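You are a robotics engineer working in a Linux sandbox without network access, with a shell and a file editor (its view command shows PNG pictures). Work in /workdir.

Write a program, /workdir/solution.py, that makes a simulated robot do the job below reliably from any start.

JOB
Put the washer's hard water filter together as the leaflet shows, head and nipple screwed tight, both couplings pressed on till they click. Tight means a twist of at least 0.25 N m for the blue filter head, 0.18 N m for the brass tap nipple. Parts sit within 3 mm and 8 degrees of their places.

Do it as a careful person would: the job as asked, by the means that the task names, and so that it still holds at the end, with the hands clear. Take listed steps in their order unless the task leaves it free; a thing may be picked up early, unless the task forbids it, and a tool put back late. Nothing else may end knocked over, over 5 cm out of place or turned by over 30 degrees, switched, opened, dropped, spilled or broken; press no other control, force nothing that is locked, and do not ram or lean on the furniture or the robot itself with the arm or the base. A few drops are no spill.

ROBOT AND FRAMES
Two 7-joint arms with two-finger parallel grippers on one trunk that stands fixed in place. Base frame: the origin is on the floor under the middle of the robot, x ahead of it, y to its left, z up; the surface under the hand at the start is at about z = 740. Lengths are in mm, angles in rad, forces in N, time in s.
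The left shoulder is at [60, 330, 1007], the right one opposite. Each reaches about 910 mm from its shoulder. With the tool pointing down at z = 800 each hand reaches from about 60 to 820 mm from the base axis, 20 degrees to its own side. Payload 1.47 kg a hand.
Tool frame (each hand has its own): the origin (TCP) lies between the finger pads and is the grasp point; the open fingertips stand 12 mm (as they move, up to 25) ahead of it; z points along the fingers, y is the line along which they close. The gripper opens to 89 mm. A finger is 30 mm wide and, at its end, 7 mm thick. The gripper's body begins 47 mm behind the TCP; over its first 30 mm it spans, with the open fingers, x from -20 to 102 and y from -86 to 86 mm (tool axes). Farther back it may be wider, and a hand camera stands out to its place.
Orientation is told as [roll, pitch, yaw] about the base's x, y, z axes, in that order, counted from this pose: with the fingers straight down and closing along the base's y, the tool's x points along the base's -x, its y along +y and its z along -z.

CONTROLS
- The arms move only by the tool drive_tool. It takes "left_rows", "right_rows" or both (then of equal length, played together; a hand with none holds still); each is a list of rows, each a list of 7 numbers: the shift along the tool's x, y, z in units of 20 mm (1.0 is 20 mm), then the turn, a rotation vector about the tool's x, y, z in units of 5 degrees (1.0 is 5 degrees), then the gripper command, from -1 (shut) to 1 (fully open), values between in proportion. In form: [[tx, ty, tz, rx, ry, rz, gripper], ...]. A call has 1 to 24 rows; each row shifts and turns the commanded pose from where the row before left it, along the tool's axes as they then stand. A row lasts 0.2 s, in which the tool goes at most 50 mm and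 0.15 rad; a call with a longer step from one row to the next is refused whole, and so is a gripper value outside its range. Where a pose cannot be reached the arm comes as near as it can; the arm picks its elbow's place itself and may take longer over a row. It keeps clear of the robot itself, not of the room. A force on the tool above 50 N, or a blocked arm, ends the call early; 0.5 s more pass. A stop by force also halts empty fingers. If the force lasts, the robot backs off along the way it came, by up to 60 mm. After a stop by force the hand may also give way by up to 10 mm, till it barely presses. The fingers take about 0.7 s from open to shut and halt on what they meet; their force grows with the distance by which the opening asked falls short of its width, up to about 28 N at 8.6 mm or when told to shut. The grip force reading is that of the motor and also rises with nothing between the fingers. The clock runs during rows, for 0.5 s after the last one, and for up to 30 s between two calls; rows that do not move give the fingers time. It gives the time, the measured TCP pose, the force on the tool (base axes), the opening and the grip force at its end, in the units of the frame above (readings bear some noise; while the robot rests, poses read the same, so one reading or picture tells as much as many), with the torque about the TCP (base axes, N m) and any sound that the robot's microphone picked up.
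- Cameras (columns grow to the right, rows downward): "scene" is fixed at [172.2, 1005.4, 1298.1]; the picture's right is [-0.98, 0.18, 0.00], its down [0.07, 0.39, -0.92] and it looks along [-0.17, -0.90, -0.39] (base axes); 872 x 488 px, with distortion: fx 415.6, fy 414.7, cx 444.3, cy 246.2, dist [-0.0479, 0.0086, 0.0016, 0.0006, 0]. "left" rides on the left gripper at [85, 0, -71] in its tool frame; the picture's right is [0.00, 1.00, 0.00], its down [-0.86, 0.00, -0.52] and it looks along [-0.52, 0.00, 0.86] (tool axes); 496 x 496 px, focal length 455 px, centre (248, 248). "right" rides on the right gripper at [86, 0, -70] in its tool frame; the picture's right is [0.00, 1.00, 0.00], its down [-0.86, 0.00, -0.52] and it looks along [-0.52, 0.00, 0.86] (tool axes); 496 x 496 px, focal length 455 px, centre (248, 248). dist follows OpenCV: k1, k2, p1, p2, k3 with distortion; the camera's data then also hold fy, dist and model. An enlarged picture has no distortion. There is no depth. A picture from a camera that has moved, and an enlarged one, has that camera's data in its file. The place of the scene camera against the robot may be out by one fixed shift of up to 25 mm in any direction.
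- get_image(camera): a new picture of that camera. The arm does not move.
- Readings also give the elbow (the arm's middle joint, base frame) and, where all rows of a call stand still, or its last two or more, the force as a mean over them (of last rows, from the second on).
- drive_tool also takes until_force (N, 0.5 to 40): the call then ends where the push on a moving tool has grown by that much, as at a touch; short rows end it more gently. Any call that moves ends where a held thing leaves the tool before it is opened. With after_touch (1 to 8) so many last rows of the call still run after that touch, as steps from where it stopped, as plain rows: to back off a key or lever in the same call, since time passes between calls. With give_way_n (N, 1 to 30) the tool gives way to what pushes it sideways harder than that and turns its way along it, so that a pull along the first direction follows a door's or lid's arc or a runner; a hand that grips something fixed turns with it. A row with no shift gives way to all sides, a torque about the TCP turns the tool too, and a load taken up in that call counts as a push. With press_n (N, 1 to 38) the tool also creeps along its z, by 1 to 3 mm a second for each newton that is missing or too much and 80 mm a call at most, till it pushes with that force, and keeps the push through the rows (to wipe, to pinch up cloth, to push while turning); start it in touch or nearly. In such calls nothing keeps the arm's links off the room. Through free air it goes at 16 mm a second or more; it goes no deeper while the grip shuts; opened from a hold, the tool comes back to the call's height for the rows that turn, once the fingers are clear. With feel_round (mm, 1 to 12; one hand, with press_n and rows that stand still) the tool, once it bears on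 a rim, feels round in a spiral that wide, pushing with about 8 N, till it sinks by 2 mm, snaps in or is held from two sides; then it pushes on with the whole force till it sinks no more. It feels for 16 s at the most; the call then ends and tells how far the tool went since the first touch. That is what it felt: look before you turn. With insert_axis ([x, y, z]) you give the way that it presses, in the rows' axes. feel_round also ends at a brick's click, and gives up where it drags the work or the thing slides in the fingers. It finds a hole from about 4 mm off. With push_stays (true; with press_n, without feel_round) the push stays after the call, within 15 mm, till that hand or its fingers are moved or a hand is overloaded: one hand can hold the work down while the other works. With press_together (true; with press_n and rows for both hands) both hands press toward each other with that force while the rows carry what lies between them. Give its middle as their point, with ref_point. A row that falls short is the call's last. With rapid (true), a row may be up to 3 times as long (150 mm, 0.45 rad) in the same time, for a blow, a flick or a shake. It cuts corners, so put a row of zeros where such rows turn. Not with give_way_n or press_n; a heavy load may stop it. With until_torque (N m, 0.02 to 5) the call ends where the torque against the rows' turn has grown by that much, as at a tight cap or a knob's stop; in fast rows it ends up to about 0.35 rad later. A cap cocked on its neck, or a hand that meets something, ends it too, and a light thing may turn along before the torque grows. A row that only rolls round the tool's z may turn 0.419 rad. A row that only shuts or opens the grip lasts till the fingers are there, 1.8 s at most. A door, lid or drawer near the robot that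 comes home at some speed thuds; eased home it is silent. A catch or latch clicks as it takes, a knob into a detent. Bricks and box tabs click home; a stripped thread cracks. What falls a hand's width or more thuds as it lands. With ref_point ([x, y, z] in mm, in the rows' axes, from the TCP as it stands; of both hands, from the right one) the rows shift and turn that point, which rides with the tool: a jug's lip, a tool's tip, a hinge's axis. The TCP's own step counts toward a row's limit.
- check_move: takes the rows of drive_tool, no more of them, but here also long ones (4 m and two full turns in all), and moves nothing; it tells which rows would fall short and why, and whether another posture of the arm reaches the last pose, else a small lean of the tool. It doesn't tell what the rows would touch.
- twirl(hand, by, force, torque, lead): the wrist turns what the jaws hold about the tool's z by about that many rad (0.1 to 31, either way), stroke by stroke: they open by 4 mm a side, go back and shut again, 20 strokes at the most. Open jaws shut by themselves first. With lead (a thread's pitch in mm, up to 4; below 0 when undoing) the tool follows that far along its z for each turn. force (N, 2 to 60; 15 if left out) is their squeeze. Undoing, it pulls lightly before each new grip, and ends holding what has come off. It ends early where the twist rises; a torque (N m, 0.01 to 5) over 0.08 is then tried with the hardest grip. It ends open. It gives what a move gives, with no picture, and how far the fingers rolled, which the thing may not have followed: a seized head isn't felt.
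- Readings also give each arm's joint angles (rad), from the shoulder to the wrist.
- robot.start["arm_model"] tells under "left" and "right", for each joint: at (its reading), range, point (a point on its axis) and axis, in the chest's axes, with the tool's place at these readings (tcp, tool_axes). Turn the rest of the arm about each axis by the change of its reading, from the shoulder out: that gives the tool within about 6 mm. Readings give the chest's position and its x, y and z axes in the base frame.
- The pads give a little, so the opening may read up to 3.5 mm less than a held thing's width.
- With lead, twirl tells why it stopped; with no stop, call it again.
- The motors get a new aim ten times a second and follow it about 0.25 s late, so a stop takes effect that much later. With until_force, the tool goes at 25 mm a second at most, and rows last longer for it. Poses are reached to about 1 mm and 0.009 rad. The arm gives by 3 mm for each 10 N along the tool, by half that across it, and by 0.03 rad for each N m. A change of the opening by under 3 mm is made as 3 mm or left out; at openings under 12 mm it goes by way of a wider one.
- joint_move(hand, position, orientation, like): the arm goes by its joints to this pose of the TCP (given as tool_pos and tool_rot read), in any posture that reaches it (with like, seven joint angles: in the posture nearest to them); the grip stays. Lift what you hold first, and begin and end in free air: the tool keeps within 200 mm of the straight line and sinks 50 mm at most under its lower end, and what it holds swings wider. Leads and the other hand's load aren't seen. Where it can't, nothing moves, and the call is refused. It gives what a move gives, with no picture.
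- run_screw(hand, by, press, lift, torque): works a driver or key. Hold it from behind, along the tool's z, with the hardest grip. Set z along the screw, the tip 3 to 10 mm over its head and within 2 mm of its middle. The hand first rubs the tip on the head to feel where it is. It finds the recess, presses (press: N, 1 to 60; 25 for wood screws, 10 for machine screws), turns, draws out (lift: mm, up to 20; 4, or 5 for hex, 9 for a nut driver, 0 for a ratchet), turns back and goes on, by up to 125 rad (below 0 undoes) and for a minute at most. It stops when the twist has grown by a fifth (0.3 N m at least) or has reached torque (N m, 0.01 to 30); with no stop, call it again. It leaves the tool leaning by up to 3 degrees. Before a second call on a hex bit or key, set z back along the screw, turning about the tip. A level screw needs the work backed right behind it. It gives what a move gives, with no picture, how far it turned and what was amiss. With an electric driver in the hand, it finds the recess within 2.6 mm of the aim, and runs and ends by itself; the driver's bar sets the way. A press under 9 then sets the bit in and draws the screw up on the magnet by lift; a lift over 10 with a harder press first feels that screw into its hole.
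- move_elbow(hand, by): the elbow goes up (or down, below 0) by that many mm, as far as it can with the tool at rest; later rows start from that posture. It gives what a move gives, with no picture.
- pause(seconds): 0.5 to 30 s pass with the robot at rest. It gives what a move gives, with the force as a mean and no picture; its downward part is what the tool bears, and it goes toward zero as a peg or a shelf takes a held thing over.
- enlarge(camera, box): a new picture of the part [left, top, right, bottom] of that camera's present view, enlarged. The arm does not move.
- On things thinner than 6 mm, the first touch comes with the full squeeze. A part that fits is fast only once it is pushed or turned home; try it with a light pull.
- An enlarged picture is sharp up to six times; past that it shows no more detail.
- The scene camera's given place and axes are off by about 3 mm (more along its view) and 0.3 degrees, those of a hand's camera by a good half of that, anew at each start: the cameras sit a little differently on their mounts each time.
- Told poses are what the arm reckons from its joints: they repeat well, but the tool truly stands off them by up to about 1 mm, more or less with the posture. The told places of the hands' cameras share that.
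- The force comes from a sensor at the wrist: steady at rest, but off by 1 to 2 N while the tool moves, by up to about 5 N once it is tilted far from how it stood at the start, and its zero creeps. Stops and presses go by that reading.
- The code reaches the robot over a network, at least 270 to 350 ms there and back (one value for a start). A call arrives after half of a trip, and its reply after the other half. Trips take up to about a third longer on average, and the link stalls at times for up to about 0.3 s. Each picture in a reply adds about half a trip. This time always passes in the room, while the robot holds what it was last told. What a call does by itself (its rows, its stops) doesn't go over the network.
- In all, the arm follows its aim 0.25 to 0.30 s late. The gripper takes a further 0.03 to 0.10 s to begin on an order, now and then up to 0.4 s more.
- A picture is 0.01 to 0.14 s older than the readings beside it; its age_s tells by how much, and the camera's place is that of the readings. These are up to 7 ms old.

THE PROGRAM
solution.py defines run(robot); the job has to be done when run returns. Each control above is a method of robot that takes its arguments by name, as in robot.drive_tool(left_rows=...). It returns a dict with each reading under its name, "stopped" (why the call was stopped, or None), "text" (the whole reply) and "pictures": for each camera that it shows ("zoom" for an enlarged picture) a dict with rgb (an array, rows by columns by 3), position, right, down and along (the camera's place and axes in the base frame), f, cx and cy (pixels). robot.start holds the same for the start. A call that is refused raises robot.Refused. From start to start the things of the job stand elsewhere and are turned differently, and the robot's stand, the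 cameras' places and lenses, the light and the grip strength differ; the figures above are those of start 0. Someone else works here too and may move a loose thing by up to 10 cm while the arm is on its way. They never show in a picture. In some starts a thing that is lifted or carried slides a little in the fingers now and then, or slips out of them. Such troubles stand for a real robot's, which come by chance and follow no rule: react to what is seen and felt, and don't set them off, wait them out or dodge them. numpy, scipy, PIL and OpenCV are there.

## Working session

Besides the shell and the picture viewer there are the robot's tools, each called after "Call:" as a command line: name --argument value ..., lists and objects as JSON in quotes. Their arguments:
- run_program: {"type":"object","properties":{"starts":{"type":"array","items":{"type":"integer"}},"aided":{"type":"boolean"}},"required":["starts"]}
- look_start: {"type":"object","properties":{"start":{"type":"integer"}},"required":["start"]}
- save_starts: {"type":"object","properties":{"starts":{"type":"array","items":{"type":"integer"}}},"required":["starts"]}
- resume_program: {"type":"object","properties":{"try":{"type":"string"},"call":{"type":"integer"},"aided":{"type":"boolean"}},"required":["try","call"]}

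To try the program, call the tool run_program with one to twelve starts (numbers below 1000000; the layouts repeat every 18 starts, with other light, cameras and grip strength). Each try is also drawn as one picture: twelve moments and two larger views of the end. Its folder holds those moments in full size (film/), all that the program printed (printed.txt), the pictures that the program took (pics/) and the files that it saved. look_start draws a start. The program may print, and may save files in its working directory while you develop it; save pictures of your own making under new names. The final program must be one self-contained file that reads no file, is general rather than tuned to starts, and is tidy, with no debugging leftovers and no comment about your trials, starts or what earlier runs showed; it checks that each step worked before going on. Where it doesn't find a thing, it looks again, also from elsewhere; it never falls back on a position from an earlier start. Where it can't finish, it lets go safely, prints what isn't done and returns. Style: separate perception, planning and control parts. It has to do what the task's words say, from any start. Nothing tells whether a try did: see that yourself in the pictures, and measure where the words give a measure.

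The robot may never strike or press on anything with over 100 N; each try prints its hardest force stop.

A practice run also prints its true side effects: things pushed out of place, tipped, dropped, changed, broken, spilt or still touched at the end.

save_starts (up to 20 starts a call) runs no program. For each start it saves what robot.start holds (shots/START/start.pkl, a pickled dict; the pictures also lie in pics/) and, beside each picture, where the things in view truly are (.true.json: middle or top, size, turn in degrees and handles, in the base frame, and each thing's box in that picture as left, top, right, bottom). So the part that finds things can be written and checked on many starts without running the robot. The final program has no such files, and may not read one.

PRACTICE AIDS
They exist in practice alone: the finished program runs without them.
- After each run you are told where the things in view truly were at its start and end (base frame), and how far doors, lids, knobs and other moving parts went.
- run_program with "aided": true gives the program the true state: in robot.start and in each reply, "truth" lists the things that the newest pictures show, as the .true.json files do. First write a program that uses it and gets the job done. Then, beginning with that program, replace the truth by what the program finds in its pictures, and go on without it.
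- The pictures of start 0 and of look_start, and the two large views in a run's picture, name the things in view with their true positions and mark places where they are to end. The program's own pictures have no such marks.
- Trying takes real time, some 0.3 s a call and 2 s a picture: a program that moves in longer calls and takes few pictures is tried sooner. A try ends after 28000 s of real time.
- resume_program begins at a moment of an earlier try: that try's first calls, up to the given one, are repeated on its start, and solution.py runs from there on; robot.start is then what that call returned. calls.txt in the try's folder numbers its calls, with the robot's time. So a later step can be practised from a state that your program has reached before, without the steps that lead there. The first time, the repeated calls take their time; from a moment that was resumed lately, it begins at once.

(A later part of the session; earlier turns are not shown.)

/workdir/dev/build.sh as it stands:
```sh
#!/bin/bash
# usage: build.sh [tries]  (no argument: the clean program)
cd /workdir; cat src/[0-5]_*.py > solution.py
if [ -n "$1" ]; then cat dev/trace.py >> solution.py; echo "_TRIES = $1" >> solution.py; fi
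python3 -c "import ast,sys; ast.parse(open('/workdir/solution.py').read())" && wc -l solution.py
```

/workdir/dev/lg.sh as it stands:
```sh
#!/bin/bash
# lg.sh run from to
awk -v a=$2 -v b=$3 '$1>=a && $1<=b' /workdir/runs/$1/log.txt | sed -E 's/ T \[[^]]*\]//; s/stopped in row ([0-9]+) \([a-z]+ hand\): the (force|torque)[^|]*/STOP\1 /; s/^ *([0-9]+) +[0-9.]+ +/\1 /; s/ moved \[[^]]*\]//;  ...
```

```bash
cd /workdir && cat src/0_head.py src/1_parts.py
```

```text
"""Put the washer's hard water filter together, in the order of its leaflet.

Sections: geometry, the parts, perception, planning, control, the job.
Lengths are in mm and angles in rad; places are in the base frame unless said otherwise.
"""
from contextlib import suppress
from dataclasses import dataclass, field, replace
from functools import cached_property, lru_cache
from itertools import cycle, islice, product
from operator import attrgetter

import cv2
import numpy as np
from scipy import ndimage
from scipy.optimize import least_squares
from scipy.spatial.transform import Rotation

# =====================================================================================
# Geometry
# =====================================================================================

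TABLE = 740.0
UP = np.array([0.0, 0.0, 1.0])
TOOL_DOWN = np.diag([-1.0, 1.0, -1.0])
DEG = np.pi / 180


class Trouble(Exception):
    """Something did not go as planned; the step may be tried again."""


class NoWay(Trouble):
    """The planner finds no way to do it."""


class Hidden(Trouble):
    """What marks a seat does not show in the picture."""


class Replan(Trouble):
    """A close look showed a thing otherwise than it was planned for."""


def unit(v):
    v = np.asarray(v, float)
    return v / np.maximum(np.linalg.norm(v, axis=-1, keepdims=True), 1e-12)


def level(heading):
    """The level unit vector with this heading."""
    return np.array([np.cos(heading), np.sin(heading), 0.0])


def heading_of(v):
    return float(np.arctan2(v[1], v[0]))


def wrap(angle):
    return (angle + np.pi) % (2 * np.pi) - np.pi


def at_height(point, z):
    return np.array([point[0], point[1], z], float)


def level_distance(a, b):
    return float(np.hypot(a[0] - b[0], a[1] - b[1]))


def turn(rotation_vector):
    return Rotation.from_rotvec(rotation_vector).as_matrix()


def turn_between(start, end):
    """The rotation vector, in base axes, that takes one orientation to another."""
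    return Rotation.from_matrix(end @ start.T).as_rotvec()


def angle_between(a, b):
    return float(np.arccos(np.clip(unit(a) @ unit(b), -1, 1)))


@dataclass(frozen=True)
class Pose:
    """A place and an orientation, whose columns are the x, y and z axes."""

    p: np.ndarray
    R: np.ndarray

    def __matmul__(self, other):
        return Pose(self.p + self.R @ other.p, self.R @ other.R)

    def inverse(self):
        return Pose(-self.R.T @ self.p, self.R.T)

    def apply(self, points):
        return self.p + np.asarray(points, float) @ self.R.T

    def shifted(self, by):
        return Pose(self.p + by, self.R)

    def rolled(self, angle):
        return Pose(self.p, self.R @ turn(angle * UP))

    @property
    def z(self):
        return self.R[:, 2]


def tilted(heading, tilt=0.0):
    """The orientation whose z axis leans by `tilt` from the vertical toward `heading`."""
    return turn(heading * UP) @ turn([0.0, tilt, 0.0])


def tool_axes(heading, lean=0.0, side=0.0):
    """A tool that points down with its camera toward `heading`.

    With `lean` the hand leans toward its camera, with `side` toward one of its fingers.
    """
    return tilted(heading, lean) @ turn([np.pi + side, 0.0, 0.0])


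def finger_reach(opening):
    """How far the fingertips stand ahead of the TCP; they swing on parallel links."""
    return np.sqrt(55.0 ** 2 - (np.asarray(opening) / 2 - 9.04) ** 2) - 30.04


# =====================================================================================
# The parts
# =====================================================================================

PAINTS = ("blue", "green", "red", "orange", "brass", "yellow", "white", "steel", "grey", "black", "wood")
BLUE, GREEN, RED, ORANGE, BRASS, YELLOW, WHITE, STEEL, GREY, BLACK, WOOD = range(len(PAINTS))
ANY = -1


@dataclass
class Features:
    """What a shape shows to an eye: points on edges, on painted faces and just outside it."""

    edges: np.ndarray
    tangents: np.ndarray
    faces: np.ndarray
    paints: np.ndarray
    fringe: np.ndarray

    def moved(self, pose):
        return Features(pose.apply(self.edges), self.tangents @ pose.R.T,
                        pose.apply(self.faces), self.paints, pose.apply(self.fringe))

    def kept(self, test):
        edge, face = test(self.edges), test(self.faces)
        return Features(self.edges[edge], self.tangents[edge], self.faces[face], self.paints[face],
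                        self.fringe[test(self.fringe)])

    @staticmethod
    def joined(pieces):
        return Features(*(np.concatenate(arrays) for arrays in zip(*(vars(p).values() for p in pieces))))


class Solid:
    """A solid of revolution about z.

    Its outline is a loop of (radius, height, paint): outward along the bottom, up the outside
    and back. The paint is that of the face which starts at that corner.
    """

    GRID = 0.1
    STEPS = np.concatenate([np.arange(0.5, 4, 0.5), np.arange(4, 64, 1.2)])

    def __init__(self, *outline):
        self.corners = np.array([corner[:2] for corner in outline], float)
        self.paints = np.array([corner[2] for corner in outline])
        self.sides = np.roll(self.corners, -1, 0) - self.corners
        self.normals = unit(self.sides[:, ::-1] * [1, -1])
        self.radius, self.height = self.corners.max(0)
        self.filled = np.zeros((int(self.height / self.GRID) + 20, int(self.radius / self.GRID) + 20), np.uint8)
        cv2.fillPoly(self.filled, [np.round((self.corners + [0, 1]) / self.GRID).astype(np.int32)], 1)
        self.filled = cv2.erode(self.filled, np.ones((3, 3), np.uint8))

    def contains(self, points):
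        rows = np.clip((points[..., 2] + 1) / self.GRID + 0.5, 0, self.filled.shape[0] - 1)
        columns = np.minimum(np.hypot(points[..., 0], points[..., 1]) / self.GRID + 0.5, self.filled.shape[1] - 1)
        return self.filled[rows.astype(int), columns.astype(int)] > 0

    def hides(self, points, eye, steps=STEPS):
        """Which points lie behind the solid; all in its own frame."""
        return self.contains(points[:, None] + unit(eye - points)[:, None] * steps[:, None]).any(1)

    def depth_below(self, axis):
        """How far the solid reaches below its origin when its axis points this way."""
        return float(np.max(self.corners[:, 0] * np.hypot(axis[0], axis[1]) - self.corners[:, 1] * axis[2]))

    def features(self, pose, eye):
        sight = eye - pose.p
        across = unit(np.cross(pose.z, sight + 1e-6))
        facing = Pose(pose.p, np.column_stack([np.cross(across, pose.z), across, pose.z]))
        bearing = round(angle_between(sight, pose.z) / (2 * DEG))
        return self._seen_from(bearing, round(8 * np.log(np.linalg.norm(sight)))).moved(facing)

    @lru_cache(maxsize=4000)
    def _seen_from(self, bearing, remoteness):
        eye = np.exp(remoteness / 8) * np.array([np.sin(2 * DEG * bearing) + 1e-6, 0, np.cos(2 * DEG * bearing)])
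        edges, tangents = self._edges(eye)
        faces, paints = self._faces(eye)
        middle = UP * self.height / 2
        outward = unit(np.cross(tangents, eye - edges))
        outward *= np.sign(np.sum(outward * (edges - middle), 1))[:, None]
        fringe = (edges + 3 * outward)[::2]
        fringe = fringe[~self.hides(fringe, eye, np.arange(-60, 60, 1.0))]
        return Features(edges, tangents, faces, paints, fringe).kept(lambda points: ~self.hides(points, eye))

    def _facing(self, side, radius, height, angles, eye):
        return self.normals[side, 0] * (eye[0] * np.cos(angles) - radius) + self.normals[side, 1] * (eye[2] - height)

    @staticmethod
    def around(radius, height, angles):
        return np.stack(np.broadcast_arrays(radius * np.cos(angles), radius * np.sin(angles), height), -1)

    def _edges(self, eye, spacing=1.3):
        points, tangents = [], []
        for i, (radius, height) in enumerate(self.corners):
            if radius > 1:
                angles = np.linspace(0, 2 * np.pi, int(2 * np.pi * radius / spacing), endpoint=False)
                before, after = (self._facing(side, radius, height, angles, eye) > 0 for side in (i - 1, i))
                sharp = self.normals[i - 1] @ self.normals[i] < 0.8 or self.paints[i - 1] != self.paints[i]
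                angles = angles[(before ^ after) | (before & after & sharp)]
                points.append(self.around(radius, height, angles))
                tangents.append(self.around(1.0, 0.0, angles + np.pi / 2))
            (outward, upward), length = self.normals[i], np.linalg.norm(self.sides[i])
            if outward > 0.1 and length > 1.5:
                cosine = (outward * radius - upward * (eye[2] - height)) / (outward * eye[0])
                for angle in (np.arccos(cosine), -np.arccos(cosine)) if abs(cosine) < 1 else ():
                    along = self.corners[i] + np.arange(spacing / 2, length, spacing)[:, None] * unit(self.sides[i])
                    points.append(self.around(along[:, 0], along[:, 1], angle))
                    tangents.append(self.around(*unit(self.sides[i]), np.full(len(along), angle)))
        return np.concatenate(points), np.concatenate(tangents)

    def _faces(self, eye, count=900):
        areas = (self.corners[:, 0] + self.sides[:, 0] / 2) * np.linalg.norm(self.sides, axis=1)
        chance = np.random.default_rng(0)
        side = chance.choice(len(areas), count, p=areas / areas.sum())
        radius, height = (self.corners[side] + chance.uniform(0.1, 0.9, (count, 1)) * self.sides[side]).T
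        angles = chance.uniform(0, 2 * np.pi, count)
        seen = self._facing(side, radius, height, angles, eye) > chance.random(count) * np.linalg.norm(eye)
        seen &= self.paints[side] != ANY
        return self.around(radius, height, angles)[seen], self.paints[side][seen]


def bossed_disc(paint):
    return Solid((5.6, 0, paint), (19, 0, paint), (19, 2.8, paint), (9, 2.8, paint), (9, 12, paint), (5.6, 12, ANY))


def cartridge(height, paint, side):
    return Solid((6.2, 0, paint), (18.5, 0, side), (18.5, height, paint), (6.2, height, ANY),
                 (5.5, height - 1, ANY), (5.5, 1, ANY))


def coupling(collar, body):
    return Solid((7.6, 0, collar), (13.2, 0, collar), (13.2, 17, collar), (11.1, 17, body), (11.1, 27, body),
                 (6.3, 31, body), (6.6, 36, body), (5.9, 46, body), (4, 46, ANY), (4, 18, ANY), (7.6, 18, ANY))


@dataclass(frozen=True, eq=False)
class Part:
    """A part of the filter. Its origin is the middle of its bottom face, as it is to be fitted."""

    name: str
    shape: Solid
    key_paint: int
    width: float = 0.0  # between the fingers when it is taken upright
    tips: float = 0.0  # height of the fingertips over its origin in that grip
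    girth: float = 0.0  # between the fingers when it is taken lying
    lies_at: tuple = ()  # tilts at which it can rest on its side
    reversible: bool = False


STRAINER = Part("steel strainer", bossed_disc(STEEL), STEEL, 18.0, 5.5)
WHITE_CARTRIDGE = Part("white cartridge", cartridge(36, WHITE, STEEL), WHITE, 37.0, 22.0, 37.0, (90 * DEG,), True)
DIVIDER = Part("green divider", bossed_disc(GREEN), GREEN, 18.0, 5.5)
ORANGE_CARTRIDGE = Part("orange cartridge", cartridge(26, ORANGE, ORANGE), ORANGE, 37.0, 13.0, 37.0, (90 * DEG,), True)
RING = Part("sealing ring", Solid((23.8, 0, BLACK), (27.5, 0, BLACK), (27.5, 5, BLACK), (23.8, 5, BLACK)),
            BLACK, 55.0, 0.5, reversible=True)
HEAD = Part("filter head", Solid((23.5, 0, BLUE), (27.5, 0, BLUE), (27.5, 18.4, BLUE), (25.8, 20, BLUE),
                                 (14.6, 20, BLUE), (14.6, 31, BLUE), (11.2, 31, BLUE), (10.5, 30, BLUE),
                                 (10.5, 20, ANY), (0, 20, ANY), (0, 14, ANY), (23.5, 14, BLUE)),
            BLUE, 55.0, 4.0, 55.0, (90 * DEG,))
WASHER = Part("screen washer", Solid((0, 0, RED), (9.9, 0, RED), (9.9, 2.9, RED), (5.7, 2.9, ANY), (5.7, 11, ANY),
                                     (4.6, 13, ANY), (2.5, 14, ANY), (0, 14, ANY)),
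              RED, 11.4, 5.5, 19.8, (112 * DEG,))
NIPPLE = Part("tap nipple", Solid((4, 0, BRASS), (9.9, 0, BRASS), (9.9, 11, BRASS), (14, 11, BRASS),
                                  (14, 21.6, BRASS), (7, 21.6, BRASS), (7, 36.8, BRASS), (5.8, 38, BRASS),
                                  (4, 38, ANY)),
              BRASS, 28.0, 12.0, 28.0, (92 * DEG, 114 * DEG, 70 * DEG))
YELLOW_COUPLING = Part("yellow coupling", coupling(YELLOW, WHITE), YELLOW, 22.2, 18.5, 26.4, (100 * DEG,))
GREY_COUPLING = Part("grey coupling", coupling(GREY, GREY), GREY, 22.2, 18.5, 26.4, (100 * DEG,))

REST_HEIGHT, REST_RADIUS = 13.0, 36.0
BASE_HEIGHT, BASE_HALF_WIDTH, BASE_BACK, BASE_FRONT = 12.0, 29.0, -34.0, 74.0
SPIGOT_PLACE, SPIGOT_TOP = 56.0, 28.0
FLANGE_HEIGHT, ROD_HEIGHT, NECK_TOP, PORT_TOP = 83.0, 98.8, 102.0, 122.0
SPIGOT = Part("spigot", Solid((0, 0, ANY), (7, 0, BLUE), (7, 14.8, BLUE), (5.8, 16, BLUE), (3.8, 16, BLACK), (0, 16, ANY)), WOOD)
FLANGE = Part("flange", Solid((23, 0, BLUE), (27.5, 0, BLUE), (27.5, 3, BLUE), (23, 3, ANY)), BLUE)
ROD = Part("rod", Solid((0, 0, ANY), (5, 0, ANY), (5, 1, WHITE), (3.2, 3, WHITE), (0, 3, ANY)), WHITE)
TUBE = Solid((0, 0, ANY), (23, 0, ANY), (23, 72, ANY), (0, 72, ANY))


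class BowlShape:
    """The bowl: its origin is under the tube's axis and its x axis points to the spigot."""

    radius, height = 27.5, NECK_TOP

    def __init__(self):
        angles = np.linspace(0, np.pi / 2, 14)
        corners = [(BASE_FRONT, 1, 20.0), (BASE_BACK, 1, 14.0), (BASE_BACK, -1, 14.0), (BASE_FRONT, -1, 20.0)]
        loop = np.concatenate([
            np.array([x - np.sign(x) * r, y * (BASE_HALF_WIDTH - r), 0]) + Solid.around(r, 0.0, angles + i * np.pi / 2)
            for i, (x, y, r) in enumerate(corners)])
        loop = np.vstack([loop, loop[:1]])
        lengths = np.concatenate([[0], np.cumsum(np.linalg.norm(np.diff(loop, axis=0), axis=1))])
        self.rim = np.column_stack([np.interp(np.arange(0, lengths[-1], 1.6), lengths, c) for c in loop.T])
        self.along = unit(np.roll(self.rim, -1, 0) - np.roll(self.rim, 1, 0))
        self.deck = np.array([(x, y, BASE_HEIGHT) for x in np.arange(-26, 66, 5.0) for y in np.arange(-22.5, 23, 5)])

    def features(self, pose, eye):
        eye = pose.inverse().apply(eye)
        outward = np.cross(self.along, UP)
        near = np.sum(outward * (eye - self.rim), 1) > 0
        outline = self.rim + np.where(near, 0.5, BASE_HEIGHT - 0.5)[:, None] * UP
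        base = Features(outline, self.along, self.deck, np.full(len(self.deck), BLUE), (outline + 4 * outward)[::2])
        foot = UP * BASE_HEIGHT
        spigot = SPIGOT.shape.features(Pose(foot + [SPIGOT_PLACE, 0, 0], np.eye(3)), eye)
        low = Features.joined([base, replace(spigot, fringe=spigot.fringe[:0])])
        low = low.kept(lambda points: ~TUBE.hides(points - foot, eye - foot, np.arange(0, 150, 3.0)))
        flange = FLANGE.shape.features(Pose(UP * FLANGE_HEIGHT, np.eye(3)), eye)
        return Features.joined([low, replace(flange, fringe=flange.fringe[:0])]).moved(pose)


BOWL = Part("filter bowl", BowlShape(), BLUE, 55.0, 74.0)


@dataclass(frozen=True)
class Step:
    """A step of the leaflet. The heights are those of the part's origin over the table."""

    part: Part
    mouth: float  # where it meets the rim of its seat
    lodged: float  # how far the hand can lower it without force
    home: float
    pitch: float = 0.0  # of its thread
    twist: float = 0.0  # N m to tighten it with
    clicks: bool = False

    @property
    def drops_in(self):
        """Whether the part falls into a hollow when it is let go."""
        return not (self.pitch or self.clicks or self.part is RING)


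LEAFLET = (
    Step(STRAINER, NECK_TOP, NECK_TOP - STRAINER.tips, 12.0),
    Step(WHITE_CARTRIDGE, NECK_TOP, NECK_TOP - WHITE_CARTRIDGE.tips, 24.0),
    Step(DIVIDER, NECK_TOP, NECK_TOP - DIVIDER.tips, 60.0),
    Step(ORANGE_CARTRIDGE, NECK_TOP, NECK_TOP - ORANGE_CARTRIDGE.tips, 72.0),
    Step(RING, NECK_TOP, 88.0, 86.0),
    Step(HEAD, NECK_TOP, 100.0, 91.0, pitch=3.0, twist=0.45),
    Step(WASHER, PORT_TOP, PORT_TOP - WASHER.tips, 110.5),
    Step(NIPPLE, PORT_TOP, 120.0, 113.0, pitch=1.8, twist=0.3),
    Step(YELLOW_COUPLING, 151.0, 146.0, 135.0, clicks=True),
    Step(GREY_COUPLING, SPIGOT_TOP, 23.0, 12.0, clicks=True),
)


@dataclass(frozen=True)
class Thing:
    """A part where it is believed to be; `match` tells how well a picture bore that out."""

    part: Part
    pose: Pose
    match: float = 0.0

    @property
    def middle(self):
        return self.pose.p + self.pose.z * self.part.shape.height / 2

    @property
    def tilt(self):
        return angle_between(self.pose.z, UP)

    @property
    def heading(self):
        """Where the top of a thing on the table leans to, or where the bowl's spigot is."""
        return heading_of(np.cross(self.pose.R[:, 1], UP))
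```

```bash
cd /workdir && diff bak/src_wall/4_control.py src/4_control.py | head -220; diff bak/src_wall/1_parts.py src/1_parts.py
```

```text
8c8
< PRESS = 34.0  # N
---
> PRESS = 38.0  # N
75a76,80
>     @property
>     def slack(self):
>         """Whether the fingers have closed in where they held something; the ring is too soft to tell."""
>         return self.load.part is not RING and self.opening < self.asked + 1.5
> 
77c82
<         if self.load and self.opening < self.asked + 1.5:
---
>         if self.load and self.slack:
149a155,159
>     def pinch(self, width):
>         """Close so lightly on something this wide that it keeps its shape."""
>         self.open_to(width + 5)
>         self.open_to(width - 1.4 + self.asked - self.opening)
> 
175,176c185
<         side = np.sign(hand.arm.shoulder[1])
<         self._go(hand, Pose(np.array([280.0, 365.0 * side, 1080.0]), tool_axes(-side * 80 * DEG)))
---
>         self._go(hand, hand.arm.parking)
196a206
>         self.sides = cycle((70 * DEG, 100 * DEG, 50 * DEG))
265c275
<         if seen.match < (FAIR_MATCH if level_distance(seen.middle, thing.middle) < 5 else GOOD_MATCH):
---
>         if seen.match < (0.28 if level_distance(seen.middle, thing.middle) < 5 else GOOD_MATCH):
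327c337
<         return on_rim or shows_paint(view, home), on_rim
---
>         return on_rim or (shows_ribs if step.part is STRAINER else shows_paint)(view, home), on_rim
330c340
<         """The part as it sits on its seat, seen from the side."""
---
>         """The part as it sits on its seat, seen from the side; each look is from another side than the last."""
334,336c344,346
<         self._take_up([hand], (seat.middle + bowl.middle) / 2, 260, 35 * DEG, bowl.heading + 70 * DEG)
<         self.confirm(hand, BOWL)
<         seat = self.world.seat(step.part, (step.home + step.mouth) / 2)
---
>         self._take_up([hand], (seat.middle + bowl.middle) / 2, 260, 35 * DEG, bowl.heading + next(self.sides))
>         if level_distance(self.confirm(hand, BOWL).pose.p, bowl.pose.p) > 6 or step.part is not GREY_COUPLING:
>             seat = self.world.seat(step.part, (step.home + step.mouth) / 2)
352,353c362,363
<     def _close_in(hand, pose, width, what):
<         """From the standoff, come in along the fingers and squeeze."""
---
>     def _close_in(hand, pose, width, part):
>         """From the standoff, come in along the fingers and grip."""
356,358c366,370
<             raise Trouble(f"the fingers met something on their way to the {what}")
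<         if not hand.close_on(width):
<             raise Trouble(f"the fingers missed the {what}")
---
>             raise Trouble(f"the fingers met something on their way to the {part.name}")
>         if part is RING:
>             hand.pinch(width)
>         elif not hand.close_on(width):
>             raise Trouble(f"the fingers missed the {part.name}")
373c385
<         self._close_in(hand, pose, grasp.width, part.name)
---
>         self._close_in(hand, pose, grasp.width, part)
376c388
<         short = hand.pose.inverse().apply(pose.p) * [part is not RING, 0, 1]
---
>         short = hand.pose.inverse().apply(pose.p) * [1, 0, 1]
388c400
<         hand.let_go(width + (10 if part is RING else 18))
---
>         hand.let_go(width + 18)
424,425c436,437
<     def _hook_on(self, hand, step):
<         """Hook the ring's far side over the neck, draw it snug and tip the held side down."""
---
>     def _slip_on(self, hand, step):
>         """Lower the ring onto the neck, in small circles till it is past the rim."""
427,434c439
<         middle = mouth.apply(hand.load.pose.p)
<         far = unit(at_height(middle - mouth.p, 0.0))
<         hook = middle + RING_BORE * far
< 
<         def hooked(tilt, out, up):
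<             return Pose(hook + out * far + up * UP, turn(np.cross(UP, far) * tilt)) @ mouth.shifted(-hook)
< 
<         if not hand.trim(hooked(12 * DEG, 4.0, 6.0)):
---
>         if not hand.trim(mouth.shifted(4 * UP)):
436,438c441,444
<         hand.feel(hooked(12 * DEG, 4.0, -2.5), 99.0)
<         hand.slide(hooked(12 * DEG, -0.7, -2.5), 1.5)
<         hand.follow([hooked(tilt * DEG, -0.7, -2.5 - (12 - tilt) / 5) for tilt in range(11, 1, -1)], until_force=TOUCH)
---
>         top = hand.aim.shifted(-4 * UP)
>         circles = [top.shifted(1.3 * min(k / 4, 1) * level(k * np.pi / 5) - UP * (0.5 + 0.25 * k)) for k in range(22)]
>         hand.follow(hand.line(hand.aim, top, 2.0) + circles, until_force=NUDGE)
>         hand.feel(top.shifted(-UP * (step.mouth - step.lodged)), 99.0, 6.0)
442,444c448,450
<         home = hand.aim.shifted(-UP * (hand.load_height - step.home))
<         for beyond, force in ((14.0, PRESS), (21.0, NUDGE)):
<             replies = hand.follow(hand.line(hand.aim, home.shifted(-UP * beyond), 1.2), until_force=force)
---
>         goal = hand.aim.shifted(-UP * (hand.load_height - step.home + 17))
>         for _ in range(3):
>             replies = hand.follow(hand.line(hand.aim, goal, 1.2), until_force=PRESS)
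447c453
<             if step.part in self.world.fast or replies[-1]["stopped"]:
---
>             if step.part in self.world.fast or not replies[-1]["stopped"]:
453c459
<         hand.let_go(hand.opening + (8 if hand.load.part is RING else 12))
---
>         hand.let_go(hand.opening + 12)
459c465
<             self._hook_on(hand, step)
---
>             self._slip_on(hand, step)
464c470
<         elif not step.pitch:
---
>         elif step.drops_in:
469,471c475
<     def press_again(self, step):
<         """Take hold of a coupling on its seat and press it home."""
<         grasp = self.planner.grasp_on_seat(step)
---
>     def _take_on_seat(self, grasp):
473c477
<         hand.open_to(grasp.opening)
---
>         hand.open_to(grasp.opening - 6)
475c479
<         self._close_in(hand, grasp.pose, grasp.width, step.part.name)
---
>         self._close_in(hand, grasp.pose, grasp.width, grasp.load.part)
476a481,485
>         return hand
> 
>     def press_again(self, step, seen):
>         """Take hold of a coupling on its seat and press it home."""
>         hand = self._take_on_seat(self.planner.grasp_on_seat(step, seen))
479a489,496
>     def take_off(self, step, seen):
>         """Lift a part that sits askew off its seat and set it down on the table."""
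>         hand = self._take_on_seat(self.planner.grasp_on_seat(step, seen))
>         del self.world.fitted[step.part]
>         self.world.fast.discard(step.part)
>         hand.slide(hand.aim.shifted(UP * 45), 5.0)
>         self.set_down(hand, self.planner.put_aside(hand))
> 
483c500
<         hand, pose = self.planner.fingertips_at(self.world.seat(step.part, step.mouth + 1).pose.p, opening, HEADINGS)
---
>         hand, pose = self.planner.fingertips_at(self.world.seat(step.part, step.mouth + 1).pose.p, opening)
489,500d505
<     def coax(self, ring):
<         """With one fingertip, stroke the caught side of the ring off the rim and down the neck."""
<         opening, high = 70.0, -level(heading_of(ring.pose.z))
<         path = [self.world.seat(RING, z).pose.p + (r - opening / 2) * high for r, z in ((14, 113), (24.2, 104), (24.2, 93))]
<         hand, pose = self.planner.fingertips_at(path[0], opening, heading_of(high) + np.array([-np.pi, np.pi]) / 2)
<         hand.open_to(opening)
<         self.mover.travel(hand, backed_off(pose))
<         hand.slide(pose)
<         for point in path[1:]:
<             hand.feel(pose.shifted(point - path[0]), 99.0, 8.0)
<         hand.slide(backed_off(hand.aim), 12.0)
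< 
509c514
<         self._close_in(hand, self.planner.hold_pose(self.scout.confirm(hand, BOWL).pose), 2 * BASE_HALF_WIDTH, "base")
---
>         self._close_in(hand, self.planner.hold_pose(self.scout.confirm(hand, BOWL).pose), 2 * BASE_HALF_WIDTH, BOWL)
530c535
<         self._close_in(hand, Pose(grip_point(height), start.R), part.width, part.name)
---
>         self._close_in(hand, Pose(grip_point(height), start.R), part.width, part)
547c552
<                 load, hand.load = hand.load, None
---
>                 load, slack, hand.load = hand.load, hand.slack, None
549c554
<                 if hand.opening < hand.asked + 1.5:
---
>                 if slack:
156c156
<             BLACK, 9.0, -0.5, reversible=True)
---
>             BLACK, 55.0, 0.5, reversible=True)
171,172d170
< RING_BORE, NECK_RADIUS = 23.8, 23.0
< RING_WALL = 23.0  # from the ring's middle to the middle of a grip on its wall
240c238
<     Step(RING, NECK_TOP, NECK_TOP - RING.tips, 86.0),
---
>     Step(RING, NECK_TOP, 88.0, 86.0),
```

```bash
cd /workdir && ls runs/025_start32/pics; python3 dev/show.py 025_start32 3 4 5 6 7 8 9 026_start32 4 -n -s 400
```

```text
173_zoom.json
173_zoom.png
176_zoom.json
176_zoom.png
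179_zoom.json
179_zoom.png
182_zoom.json
182_zoom.png
184_zoom.json
184_zoom.png
186_zoom.json
186_zoom.png
188_zoom.json
188_zoom.png
190_zoom.json
190_zoom.png
192_zoom.json
192_zoom.png
```

View /tmp/a.png

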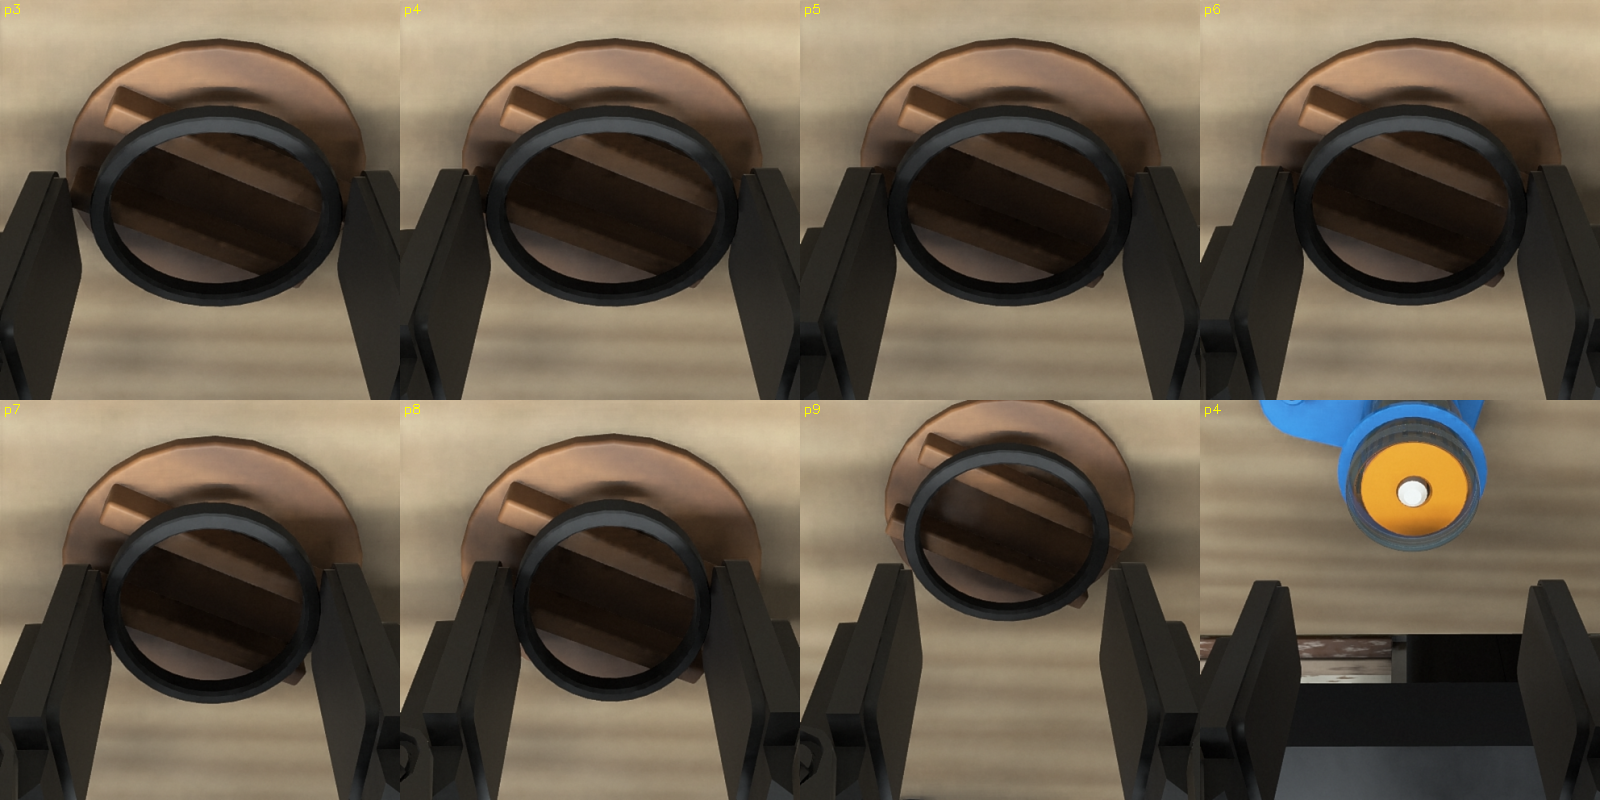

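```bash
cd /workdir && W=150 dev/lg.sh 024_start32 141 200; grep -E "slipped|TROUBLE" runs/024_start3*/log.txt | cut -c1-160
```

```text
141 paint p51 orange 0.74
141 PEER orange cartridge (True, False) ([443.0, 80.0, 825.0], 0)
141 FIT sealing ring
141 STATION_BOWL
141 TAKE left sealing ring cost 0.2
142 L rows1 g19 [444.4, 75.2, 935.2] h-75 l3 F [0.2, 0.0, 0.1] o 18.9 
143 L joint [629.0, 66.1, 852.5] h-0 l0 dq0.01 F [-0.1, 0.1, -0.1] o 18.9 
144 recheck p52 sealing ring m0.78 at [628.8 87.3 755.5] tilt 0.0 h-0 err [-1.2 1.3 0.5] true tilt 0
145 L rows1 g19 [629.1, 64.2, 837.3] h0 l0 F [-0.2, -0.2, 0.0] o 18.9 
146 L rows10 g19 f5 [628.6, 64.3, 778.5] h0 l0 F [-0.6, 0.3, 2.4] o 18.9 
147 L rows1 g5 [628.7, 63.9, 778.3] h0 l0 F [-0.2, -0.2, 3.0] o 8.3 
148 L rows3 g5 [628.9, 64.3, 805.3] h0 l0 F [0.4, 0.0, 0.0] o 8.3 
148 SEAT left sealing ring
149 L joint [441.7, 58.4, 929.7] h-0 l0 dq0.07 F [0.1, -0.2, 0.3] o 8.0 
150 fit_landmark p53 rod m0.88 at [441.6 81.7 840.3] tilt 0.0 h75 err [-1.2 1. 0. ] true tilt 0 yaw 75.0
151 fit_in_hand p54 sealing ring m0.52 at [439.2 84. 907. ] tilt 0.9 h-0 err [-1.8 2. -0. ] true tilt 1
152 L rows5 g5 f6 [441.8, 69.4, 882.6] h-0 l12 F [0.3, -0.2, 0.5] o 8.0 
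153 L rows7 g5 f3.5 [441.7, 69.4, 873.3] h-0 l12 F [0.2, -0.1, 0.2] o 8.0 
154 L rows4 g5 [441.9, 65.3, 873.1] h-0 l12 F [0.2, 0.0, 0.2] o 8.0 
155 L rows10 g5 f3.5 [441.8, 60.7, 867.5] h0 l4 F [0.0, 0.1, 0.8] o 8.0 stopped in row 9 (
156 L rows1 g5 [442.2, 61.2, 867.6] h-0 l4 F [0.2, 0.3, 0.4] o 8.0 
157 L rows1 g16 [442.0, 61.0, 867.5] h0 l4 F [0.0, 0.1, 0.1] o 16.0 
158 L rows7 g16 [440.6, 67.1, 942.0] h-0 l4 F [0.2, 0.0, 0.0] o 16.3 
158 INSPECT sealing ring
159 L rows1 g89 [440.5, 66.8, 942.2] h0 l4 F [0.3, -0.2, 0.1] o 88.8 
160 L joint [395.4, 177.3, 933.6] h115 l24 dq0.02 F [0.5, -0.4, 0.5] o 88.8 
161 recheck p55 filter bowl m0.66 at [442.5 80.8 791. ] tilt 0.0 h76 err [-0.4 0.1 0. ] true tilt 0 yaw 75.0
162 fit_height p56 sealing ring m0.41 at [442.3 80.7 828.9] tilt 0.6 h76 err [ 0.3 -0.3 -9.1] true tilt 21
162 fit_caught p56 sealing ring m0.79 at [442. 80.7 837.8] tilt 22.1 h120 err [ 0. -0.3 -0.2] true tilt 21
162 COAX sealing ring@[442. 80.7 837.8] t22 h120
163 L rows1 g70 [395.6, 177.0, 933.8] h115 l24 F [0.1, -0.3, 0.5] o 70.1 
164 L joint [428.7, 96.4, 946.4] h-139 l0 dq0.05 F [0.1, -0.1, 0.2] o 70.1 
165 L rows4 g70 [428.9, 96.6, 871.0] h-139 l0 F [0.0, 0.0, 0.5] o 70.1 
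166 L rows11 g70 f8 [435.7, 88.7, 864.2] h-139 l0 F [-0.1, 0.6, 3.2] o 70.4 
167 L rows9 g70 f8 [439.0, 84.6, 859.4] h-139 l2 F [0.1, 0.2, 0.0] o 70.1 stopped in row 9 (
168 L rows7 g70 [437.0, 86.4, 934.8] h-139 l2 F [0.4, -0.1, 0.0] o 70.1 
168 INSPECT sealing ring
169 L rows1 g89 [437.0, 86.4, 934.8] h-139 l1 F [0.4, -0.1, 0.1] o 88.8 
170 L joint [395.3, 175.6, 933.3] h116 l24 dq0.03 F [-0.1, -0.4, 0.5] o 88.8 
171 recheck p57 filter bowl m0.69 at [434.8 89.7 791. ] tilt 0.0 h76 err [-0.7 0.9 0. ] true tilt 0 yaw 74.0
172 fit_height p58 sealing ring m0.28 at [434.7 89.6 830.7] tilt 0.1 h76 err [-53.3 39.6 88.7] true tilt 180
172 fit_caught p58 sealing ring m0.25 at [433.8 93. 836.2] tilt 22.6 h30 err [-54.2 43. 94.2] true tilt 180
172 FIT filter head
172 STATION_BOWL
172 TAKE right filter head cost 0.3
173 R rows1 g73 [280.4, -365.0, 1080.2] h80 l0 F [0.2, -0.1, 0.0] o 72.8 
174 L joint [280.2, 364.9, 1080.5] h-80 l0 dq0.04 F [0.2, -0.1, 0.0] o 88.8 
175 R joint [625.6, -279.6, 840.6] h150 l0 dq0.03 F [0.0, -0.2, -0.2] o 72.8 
176 recheck p59 filter head m0.79 at [ 626.2 -279.9 755.5] tilt 0.0 h0 err [-0.8 0.1 0.5] true tilt 0
177 R rows1 g73 [626.5, -279.5, 826.0] h150 l0 F [0.1, -0.4, -0.2] o 72.8 
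178 R rows10 g73 f5 [626.6, -280.3, 765.8] h150 l0 F [0.3, -0.1, -0.2] o 72.8 
179 R rows1 g44 [626.6, -280.3, 766.0] h150 l0 F [0.4, 0.1, 0.0] o 54.7 
180 R rows3 g44 [625.9, -279.5, 793.8] h150 l0 F [-0.2, -0.4, -0.2] o 54.7 
180 SEAT right filter head
181 R joint [435.2, 90.0, 930.4] h151 l0 dq0.04 F [0.2, -0.4, -0.7] o 54.7 
182 fit_landmark p60 rod m0.77 at [434.7 88. 840.3] tilt 0.0 h76 err [-0.7 -0.8 0. ] true tilt 0 yaw 74.0
183 fit_in_hand p61 filter head m0.62 at [434.2 89.6 919.8] tilt 1.0 h1 err [-0.8 -0.4 -0.2] true tilt 0
184 R rows6 g44 f6 [435.1, 87.7, 872.3] h151 l1 F [0.0, -0.4, -0.3] o 54.7 
185 R rows7 g44 f3.5 [435.5, 87.2, 865.9] h151 l1 F [0.8, -0.3, 0.2] o 54.7 stopped in row 7 (
186 R rows1 g67 [435.5, 87.2, 865.9] h151 l1 F [0.1, -0.2, -0.1] o 66.9 
187 R rows7 g67 [434.0, 88.0, 940.8] h151 l1 F [0.4, -0.3, -0.3] o 66.9 
187 INSPECT filter head
188 R rows1 g89 [433.9, 88.0, 940.8] h151 l1 F [0.2, -0.4, -0.1] o 88.8 
189 R joint [346.5, 146.9, 941.3] h146 l24 dq0.08 F [-0.1, -0.4, 0.0] o 88.8 
190 recheck p62 filter bowl m0.73 at [435.2 87. 791. ] tilt 0.0 h77 err [-0.3 -0.8 0. ] true tilt 0 yaw 74.0
191 fit_height p63 filter head m0.73 at [435.3 86.9 854.4] tilt 0.9 h77 err [-0.7 -1.1 -0.6] true tilt 0
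191 STATION_BOWL
191 SCREW filter head
191 STEADY_BOWL
192 L rows1 g78 [280.2, 365.0, 1080.4] h-80 l0 F [0.0, 0.1, 0.2] o 78.1 
193 R joint [279.4, -364.9, 1080.4] h80 l0 dq0.04 F [0.1, -0.4, 0.2] o 88.8 
194 L joint [458.3, 185.3, 827.9] h77 l37 dq0.05 F [0.7, -0.3, 0.3] o 78.1 
195 recheck p64 filter bowl m0.82 at [434.8 87.2 791. ] tilt 0.0 h75 err [-0.7 -0.6 0. ] true tilt 0 yaw 74.0
196 L rows1 g78 [458.6, 175.4, 815.7] h75 l37 F [0.5, -0.2, 0.6] o 78.1 
197 L rows10 g78 f5 [449.0, 140.9, 767.6] h75 l37 F [0.6, -0.2, 0.1] o 78.1 
198 L rows1 g47 [449.5, 141.0, 768.1] h75 l37 F [1.2, -0.2, 0.7] o 57.9 
199 R rows1 g67 [279.9, -364.7, 1080.5] h80 l0 F [0.2, -0.5, -0.1] o 66.9 
200 R joint [434.8, 86.2, 940.1] h45 l0 dq0.01 F [0.3, -0.3, 0.0] o 66.9 
runs/024_start31/log.txt: 185  374.7 TROUBLE NoWay no clear way for the right hand
runs/024_start31/log.txt: 340  837.8 TROUBLE Replan 
runs/024_start31/log.txt: 455 1059.2 TROUBLE Trouble the fingers missed the grey coupling
runs/024_start32/log.txt: 361  877.6 TROUBLE NoWay no clear way for the left hand
runs/024_start32/log.txt: 361  877.6 TROUBLE NoWay no clear way for the left hand
runs/024_start32/log.txt: 361  877.6 TROUBLE NoWay no clear way for the left hand
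runs/024_start32/log.txt: 361  877.6 TROUBLE NoWay no clear way for the left hand
runs/024_start33/log.txt: 335  801.6 TROUBLE Trouble the yellow coupling is not where it was
runs/024_start34/log.txt:  46   97.9 TROUBLE Trouble the filter bowl is not where it was
runs/024_start34/log.txt: 395  943.7 TROUBLE Trouble the grey coupling has slipped
runs/024_start36/log.txt: 240  544.4 TROUBLE NoWay no clear way for the left hand
runs/024_start36/log.txt: 246  560.5 TROUBLE NoWay no clear way for the left hand
runs/024_start36/log.txt: 253  579.4 TROUBLE NoWay no clear way for the left hand
runs/024_start36/log.txt: 256  588.1 TROUBLE NoWay no clear way for the left hand
runs/024_start37/log.txt: 142  281.9 TROUBLE Replan 
runs/024_start37/log.txt: 267  598.3 TROUBLE NoWay no clear way for the left hand
runs/024_start37/log.txt: 312  688.1 TROUBLE Hidden the tap nipple does not show clearly
runs/024_start37/log.txt: 364  877.3 TROUBLE Replan 
runs/024_start38/log.txt: 208  372.6 TROUBLE NoWay no clear way for the right hand
runs/024_start38/log.txt: 463  970.1 TROUBLE Trouble the grey coupling has slipped
runs/024_start38/log.txt: 519 1080.0 TROUBLE Trouble the grey coupling is not on its seat
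runs/024_start38/log.txt: 542 1130.8 TROUBLE Replan 
runs/024_start38/log.txt: 567 1176.4 TROUBLE NoWay no way to fit the grey coupling
runs/024_start38/log.txt: 598 1227.2 TROUBLE NoWay no way to fit the grey coupling
```

```bash
cd /workdir && cat dev/resume.sh && cat dev/trace.py | head -120
```

```text
#!/bin/bash
# resume.sh run call [tries] [experiment.py]
cd /workdir; dev/build.sh ${3:-3} >/dev/null
awk -v n=$2 '$1==n{b=$3} END{if(b=="")exit 1; print "_BLOB = \"" b "\"; _N0 = " n}' runs/$1/ckpt.txt >> solution.py || echo NO CHECKPOINT
[ -n "$4" ] && cat $4 >> solution.py; wc -c solution.py


# ---------------- dev trace ----------------
import pickle as _pk, time as _tm, traceback as _tb, json as _js
np.set_printoptions(precision=1, suppress=True, linewidth=200)
_L = open("log.txt", "w"); _S = {"n": 0, "pic": 0, "truth": {}, "fits": [], "depth": 0, "clock": 0}
_TN = {'steel strainer': STRAINER, 'white pleated cartridge': WHITE_CARTRIDGE, 'green divider': DIVIDER, 'orange descaler cartridge': ORANGE_CARTRIDGE, 'black sealing ring': RING, 'blue filter head': HEAD, 'red screen washer': WASHER, 'brass tap nipple': NIPPLE, 'yellow hose coupling': YELLOW_COUPLING, 'grey hose coupling': GREY_COUPLING, 'clear filter bowl': BOWL}
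def _log(*a):
    print(f"{_S['n']:4d} {_S['clock']:6.1f}", *a, file=_L, flush=True)
_call = Link.call
def _traced(self, control, **k):
    try:
        r = _call(self, control, **k)
    except Trouble as e:
        _log("REFUSED", control, k.get("hand"), np.array(k.get("position", 0)), np.array(k.get("orientation", 0)) / DEG, np.array(k.get("like", 0)), str(e)[24:]); raise
    _S["n"] += 1; _S["clock"] = r.get("clock", _S["clock"])
    if control in ("get_image", "enlarge"):
        _S["pic"] += 1
        t = r.get("truth") or []
        t = t["things"] if isinstance(t, dict) else t
        _S["truth"] = {_TN[x["name"]]: x for x in t if x["name"] in _TN}
        return r
    side = k.get("hand") or ("left" if "left_rows" in k else "right")
    extra = [l for l in r["text"].split("\n") if l and not l.startswith(("left_", "right_", "chest", "clock", "head pan", "left joints", "right joints"))]
    rows = k.get(side + "_rows"); R = Rotation.from_euler("xyz", r[side + "_tool_rot"]).as_matrix() @ TOOL_DOWN
    what = f"rows{len(rows)} g{(rows[-1][6] + 1) * 44.5:.0f}" + "".join(f" {a[6]}{v:.2g}" for a, v in k.items() if a.startswith("until")) if rows else control[:5]
    dq = f" dq{np.abs(np.array(k['like']) - r[side + '_joint angles']).max():.2f}" if "like" in k else ""
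    _log("   ", side[0].upper(), what, r[side + "_tool_pos"], f"h{heading_of(R[:, 0]) / DEG:.0f} l{angle_between(-R[:, 2], UP) / DEG:.0f}{dq}", "F", r[side + "_wrist_force"], "T", r[side + "_wrist_torque"], "o", r[side + "_opening"], " | ".join(e[:18] if e.startswith("stopped in row") and "as was asked" in e else e[:170] for e in extra))
    return r
Link.call = _traced
_vinit = View.__init__
def _vi(self, picture, lens, opening, focus):
    self.rec = dict(pic=_S["pic"], mount=(lens.mount.p, lens.mount.R), cast=lens.cast, error=lens.error, calibrated=lens.calibrated, opening=opening, focus=focus, covers=None)
    self.truth = _S["truth"]; _vinit(self, picture, lens, opening, focus); self.rec["covers"] = []
View.__init__ = _vi
_vc = View.cover
def _cover(self, points, margin=0.0):
    if self.rec["covers"] is not None: self.rec["covers"].append((points, margin))
    _vc(self, points, margin)
View.cover = _cover
def _flat(t): return (t.part.name, t.pose.p, t.pose.R, t.match)
def _wrapfit(name):
    f = globals()[name]
    def g(view, thing, *a):
        _S["depth"] += 1
        try: out = f(view, thing, *a)
        finally: _S["depth"] -= 1
        if _S["depth"]: return out
        w, b = out, thing
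        if name == "fit_in_hand": w, b = (Thing(t.part, view.tool @ t.pose) for t in (out, thing))
        part = BOWL if out.part in (FLANGE, SPIGOT, ROD) else out.part
        t = view.truth.get(part); note = ""
        if t:
            c = np.array(t["centre"], float); m = w.middle
            if part is BOWL:
                c = c + (36 if out.part is SPIGOT else -20) * level(t["yaw"] * DEG); c[2] = m[2]
            note = f"err {m - c} true tilt {t['tilt']}" + (f" yaw {t['yaw']}" if part is BOWL else "")
        _log(f"  {name} p{view.rec['pic']} {out.part.name} m{out.match:.2f} at {w.middle} tilt {w.tilt / DEG:.1f} h{w.heading / DEG:.0f} moved {w.middle - b.middle}", note)
        _S["fits"].append(dict(view.rec, fn=name, thing=_flat(thing), args=a, out=_flat(out), truth=t))
        return out
    globals()[name] = g
for _n in ("identify", "recheck", "fit_landmark", "fit_in_hand", "fit_height", "fit_caught"): _wrapfit(_n)
def _show(x):
    if isinstance(x, Step): return x.part.name
    if isinstance(x, Part): return x.name
    if isinstance(x, Hand): return x.side
    if isinstance(x, Thing): return f"{x.part.name}@{x.middle} t{x.tilt / DEG:.0f} h{x.heading / DEG:.0f}"
    if isinstance(x, Grasp): return f"{x.hand.side} {x.load.part.name} cost {x.cost:.1f}"
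    return ""
def _wrapm(cls, name):
    f = getattr(cls, name)
    def g(self, *a):
        _log(f"{name.upper()}", *map(_show, a))
        try: return f(self, *a)
        except Trouble as e:
            if not getattr(e, "told", 0): _log("TROUBLE", type(e).__name__, e); e.told = 1
            raise
    setattr(cls, name, g)
for _c, _ns in ((Job, "fit station_bowl"), (Worker, "take set_down seat screw steady_bowl make_safe press_again tamp take_off"), (Scout, "survey inspect")):
    for _n in _ns.split(): _wrapm(_c, _n)
_cal = Lens.calibrate
def _calib(self, s):
    r = _cal(self, s); _log("CALIBRATED", f"{r:.2f}", self.error[:3], self.error[3:] * 1000); return r
Lens.calibrate = _calib
# checkpoints
import io as _io, base64 as _b64, zlib as _zl
def _named():
    d = {k: v for k, v in globals().items() if isinstance(v, (Part, Step)) or (isinstance(v, type) and v.__module__ == Job.__module__)}
    d.update({f"step{i}": s for i, s in enumerate(LEAFLET)}); return d
def _dumps(job):
    ids = {id(v): k for k, v in _named().items()}; ids[id(job.planner.hands[0].link.robot)] = "robot"; ids[id(job.planner.hands[0].link.reading)] = "reading"
    ids[id(job.world.room.cells)] = "cells"; ids[id(job.world.room.colours)] = "colours"
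    class P(_pk.Pickler):
        def persistent_id(self, o): return ids.get(id(o))
    f = _io.BytesIO(); P(f).dump(job); return _b64.b64encode(_zl.compress(f.getvalue())).decode()
def _loads(blob, robot):
    d = dict(_named(), robot=robot, reading=robot.start, cells=Room().cells, colours=[])
    class U(_pk.Unpickler):
        def persistent_load(self, k): return d[k]
    return U(_io.BytesIO(_zl.decompress(_b64.b64decode(blob)))).load()
def _ckpt(cls, name):
    f = getattr(cls, name)
    def g(self, *a):
        if _S.get("job"): open("ckpt.txt", "a").write(f"{_S['n']} {name} {_dumps(_S['job'])}\n")
        return f(self, *a)
    setattr(cls, name, g)
for _c, _n in ((Job, "fit"), (Worker, "seat"), (Worker, "screw")): _ckpt(_c, _n)
_pi = Scout.peer_in
def _peer(self, step):
    out = _pi(self, step); t = _S["truth"].get(step.part); _log("PEER", step.part.name, out, t and (t["centre"], t["tilt"])); return out
Scout.peer_in = _peer
_sr = shows_ribs
def shows_ribs(view, strainer):
    pixels = np.round(view.project(strainer.pose.apply(Solid.around(15.0, 2.8, np.arange(0, 360, 4) * DEG)))).astype(int)
    _log(f"  ribs p{view.rec['pic']} {np.median(np.abs(np.diff(view.tone[..., 1][tuple(np.clip(pixels, 0, len(view.tone) - 1).T[::-1])]))):.2f}"); return _sr(view, strainer)
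_ps = paint_share
def paint_share(v, p, k):
    r = _ps(v, p, k); _log(f"  paint p{v.rec['pic']} {PAINTS[k]} {r:.2f}"); return r
_BLOB = None; _EXP = None
def run(robot):
```

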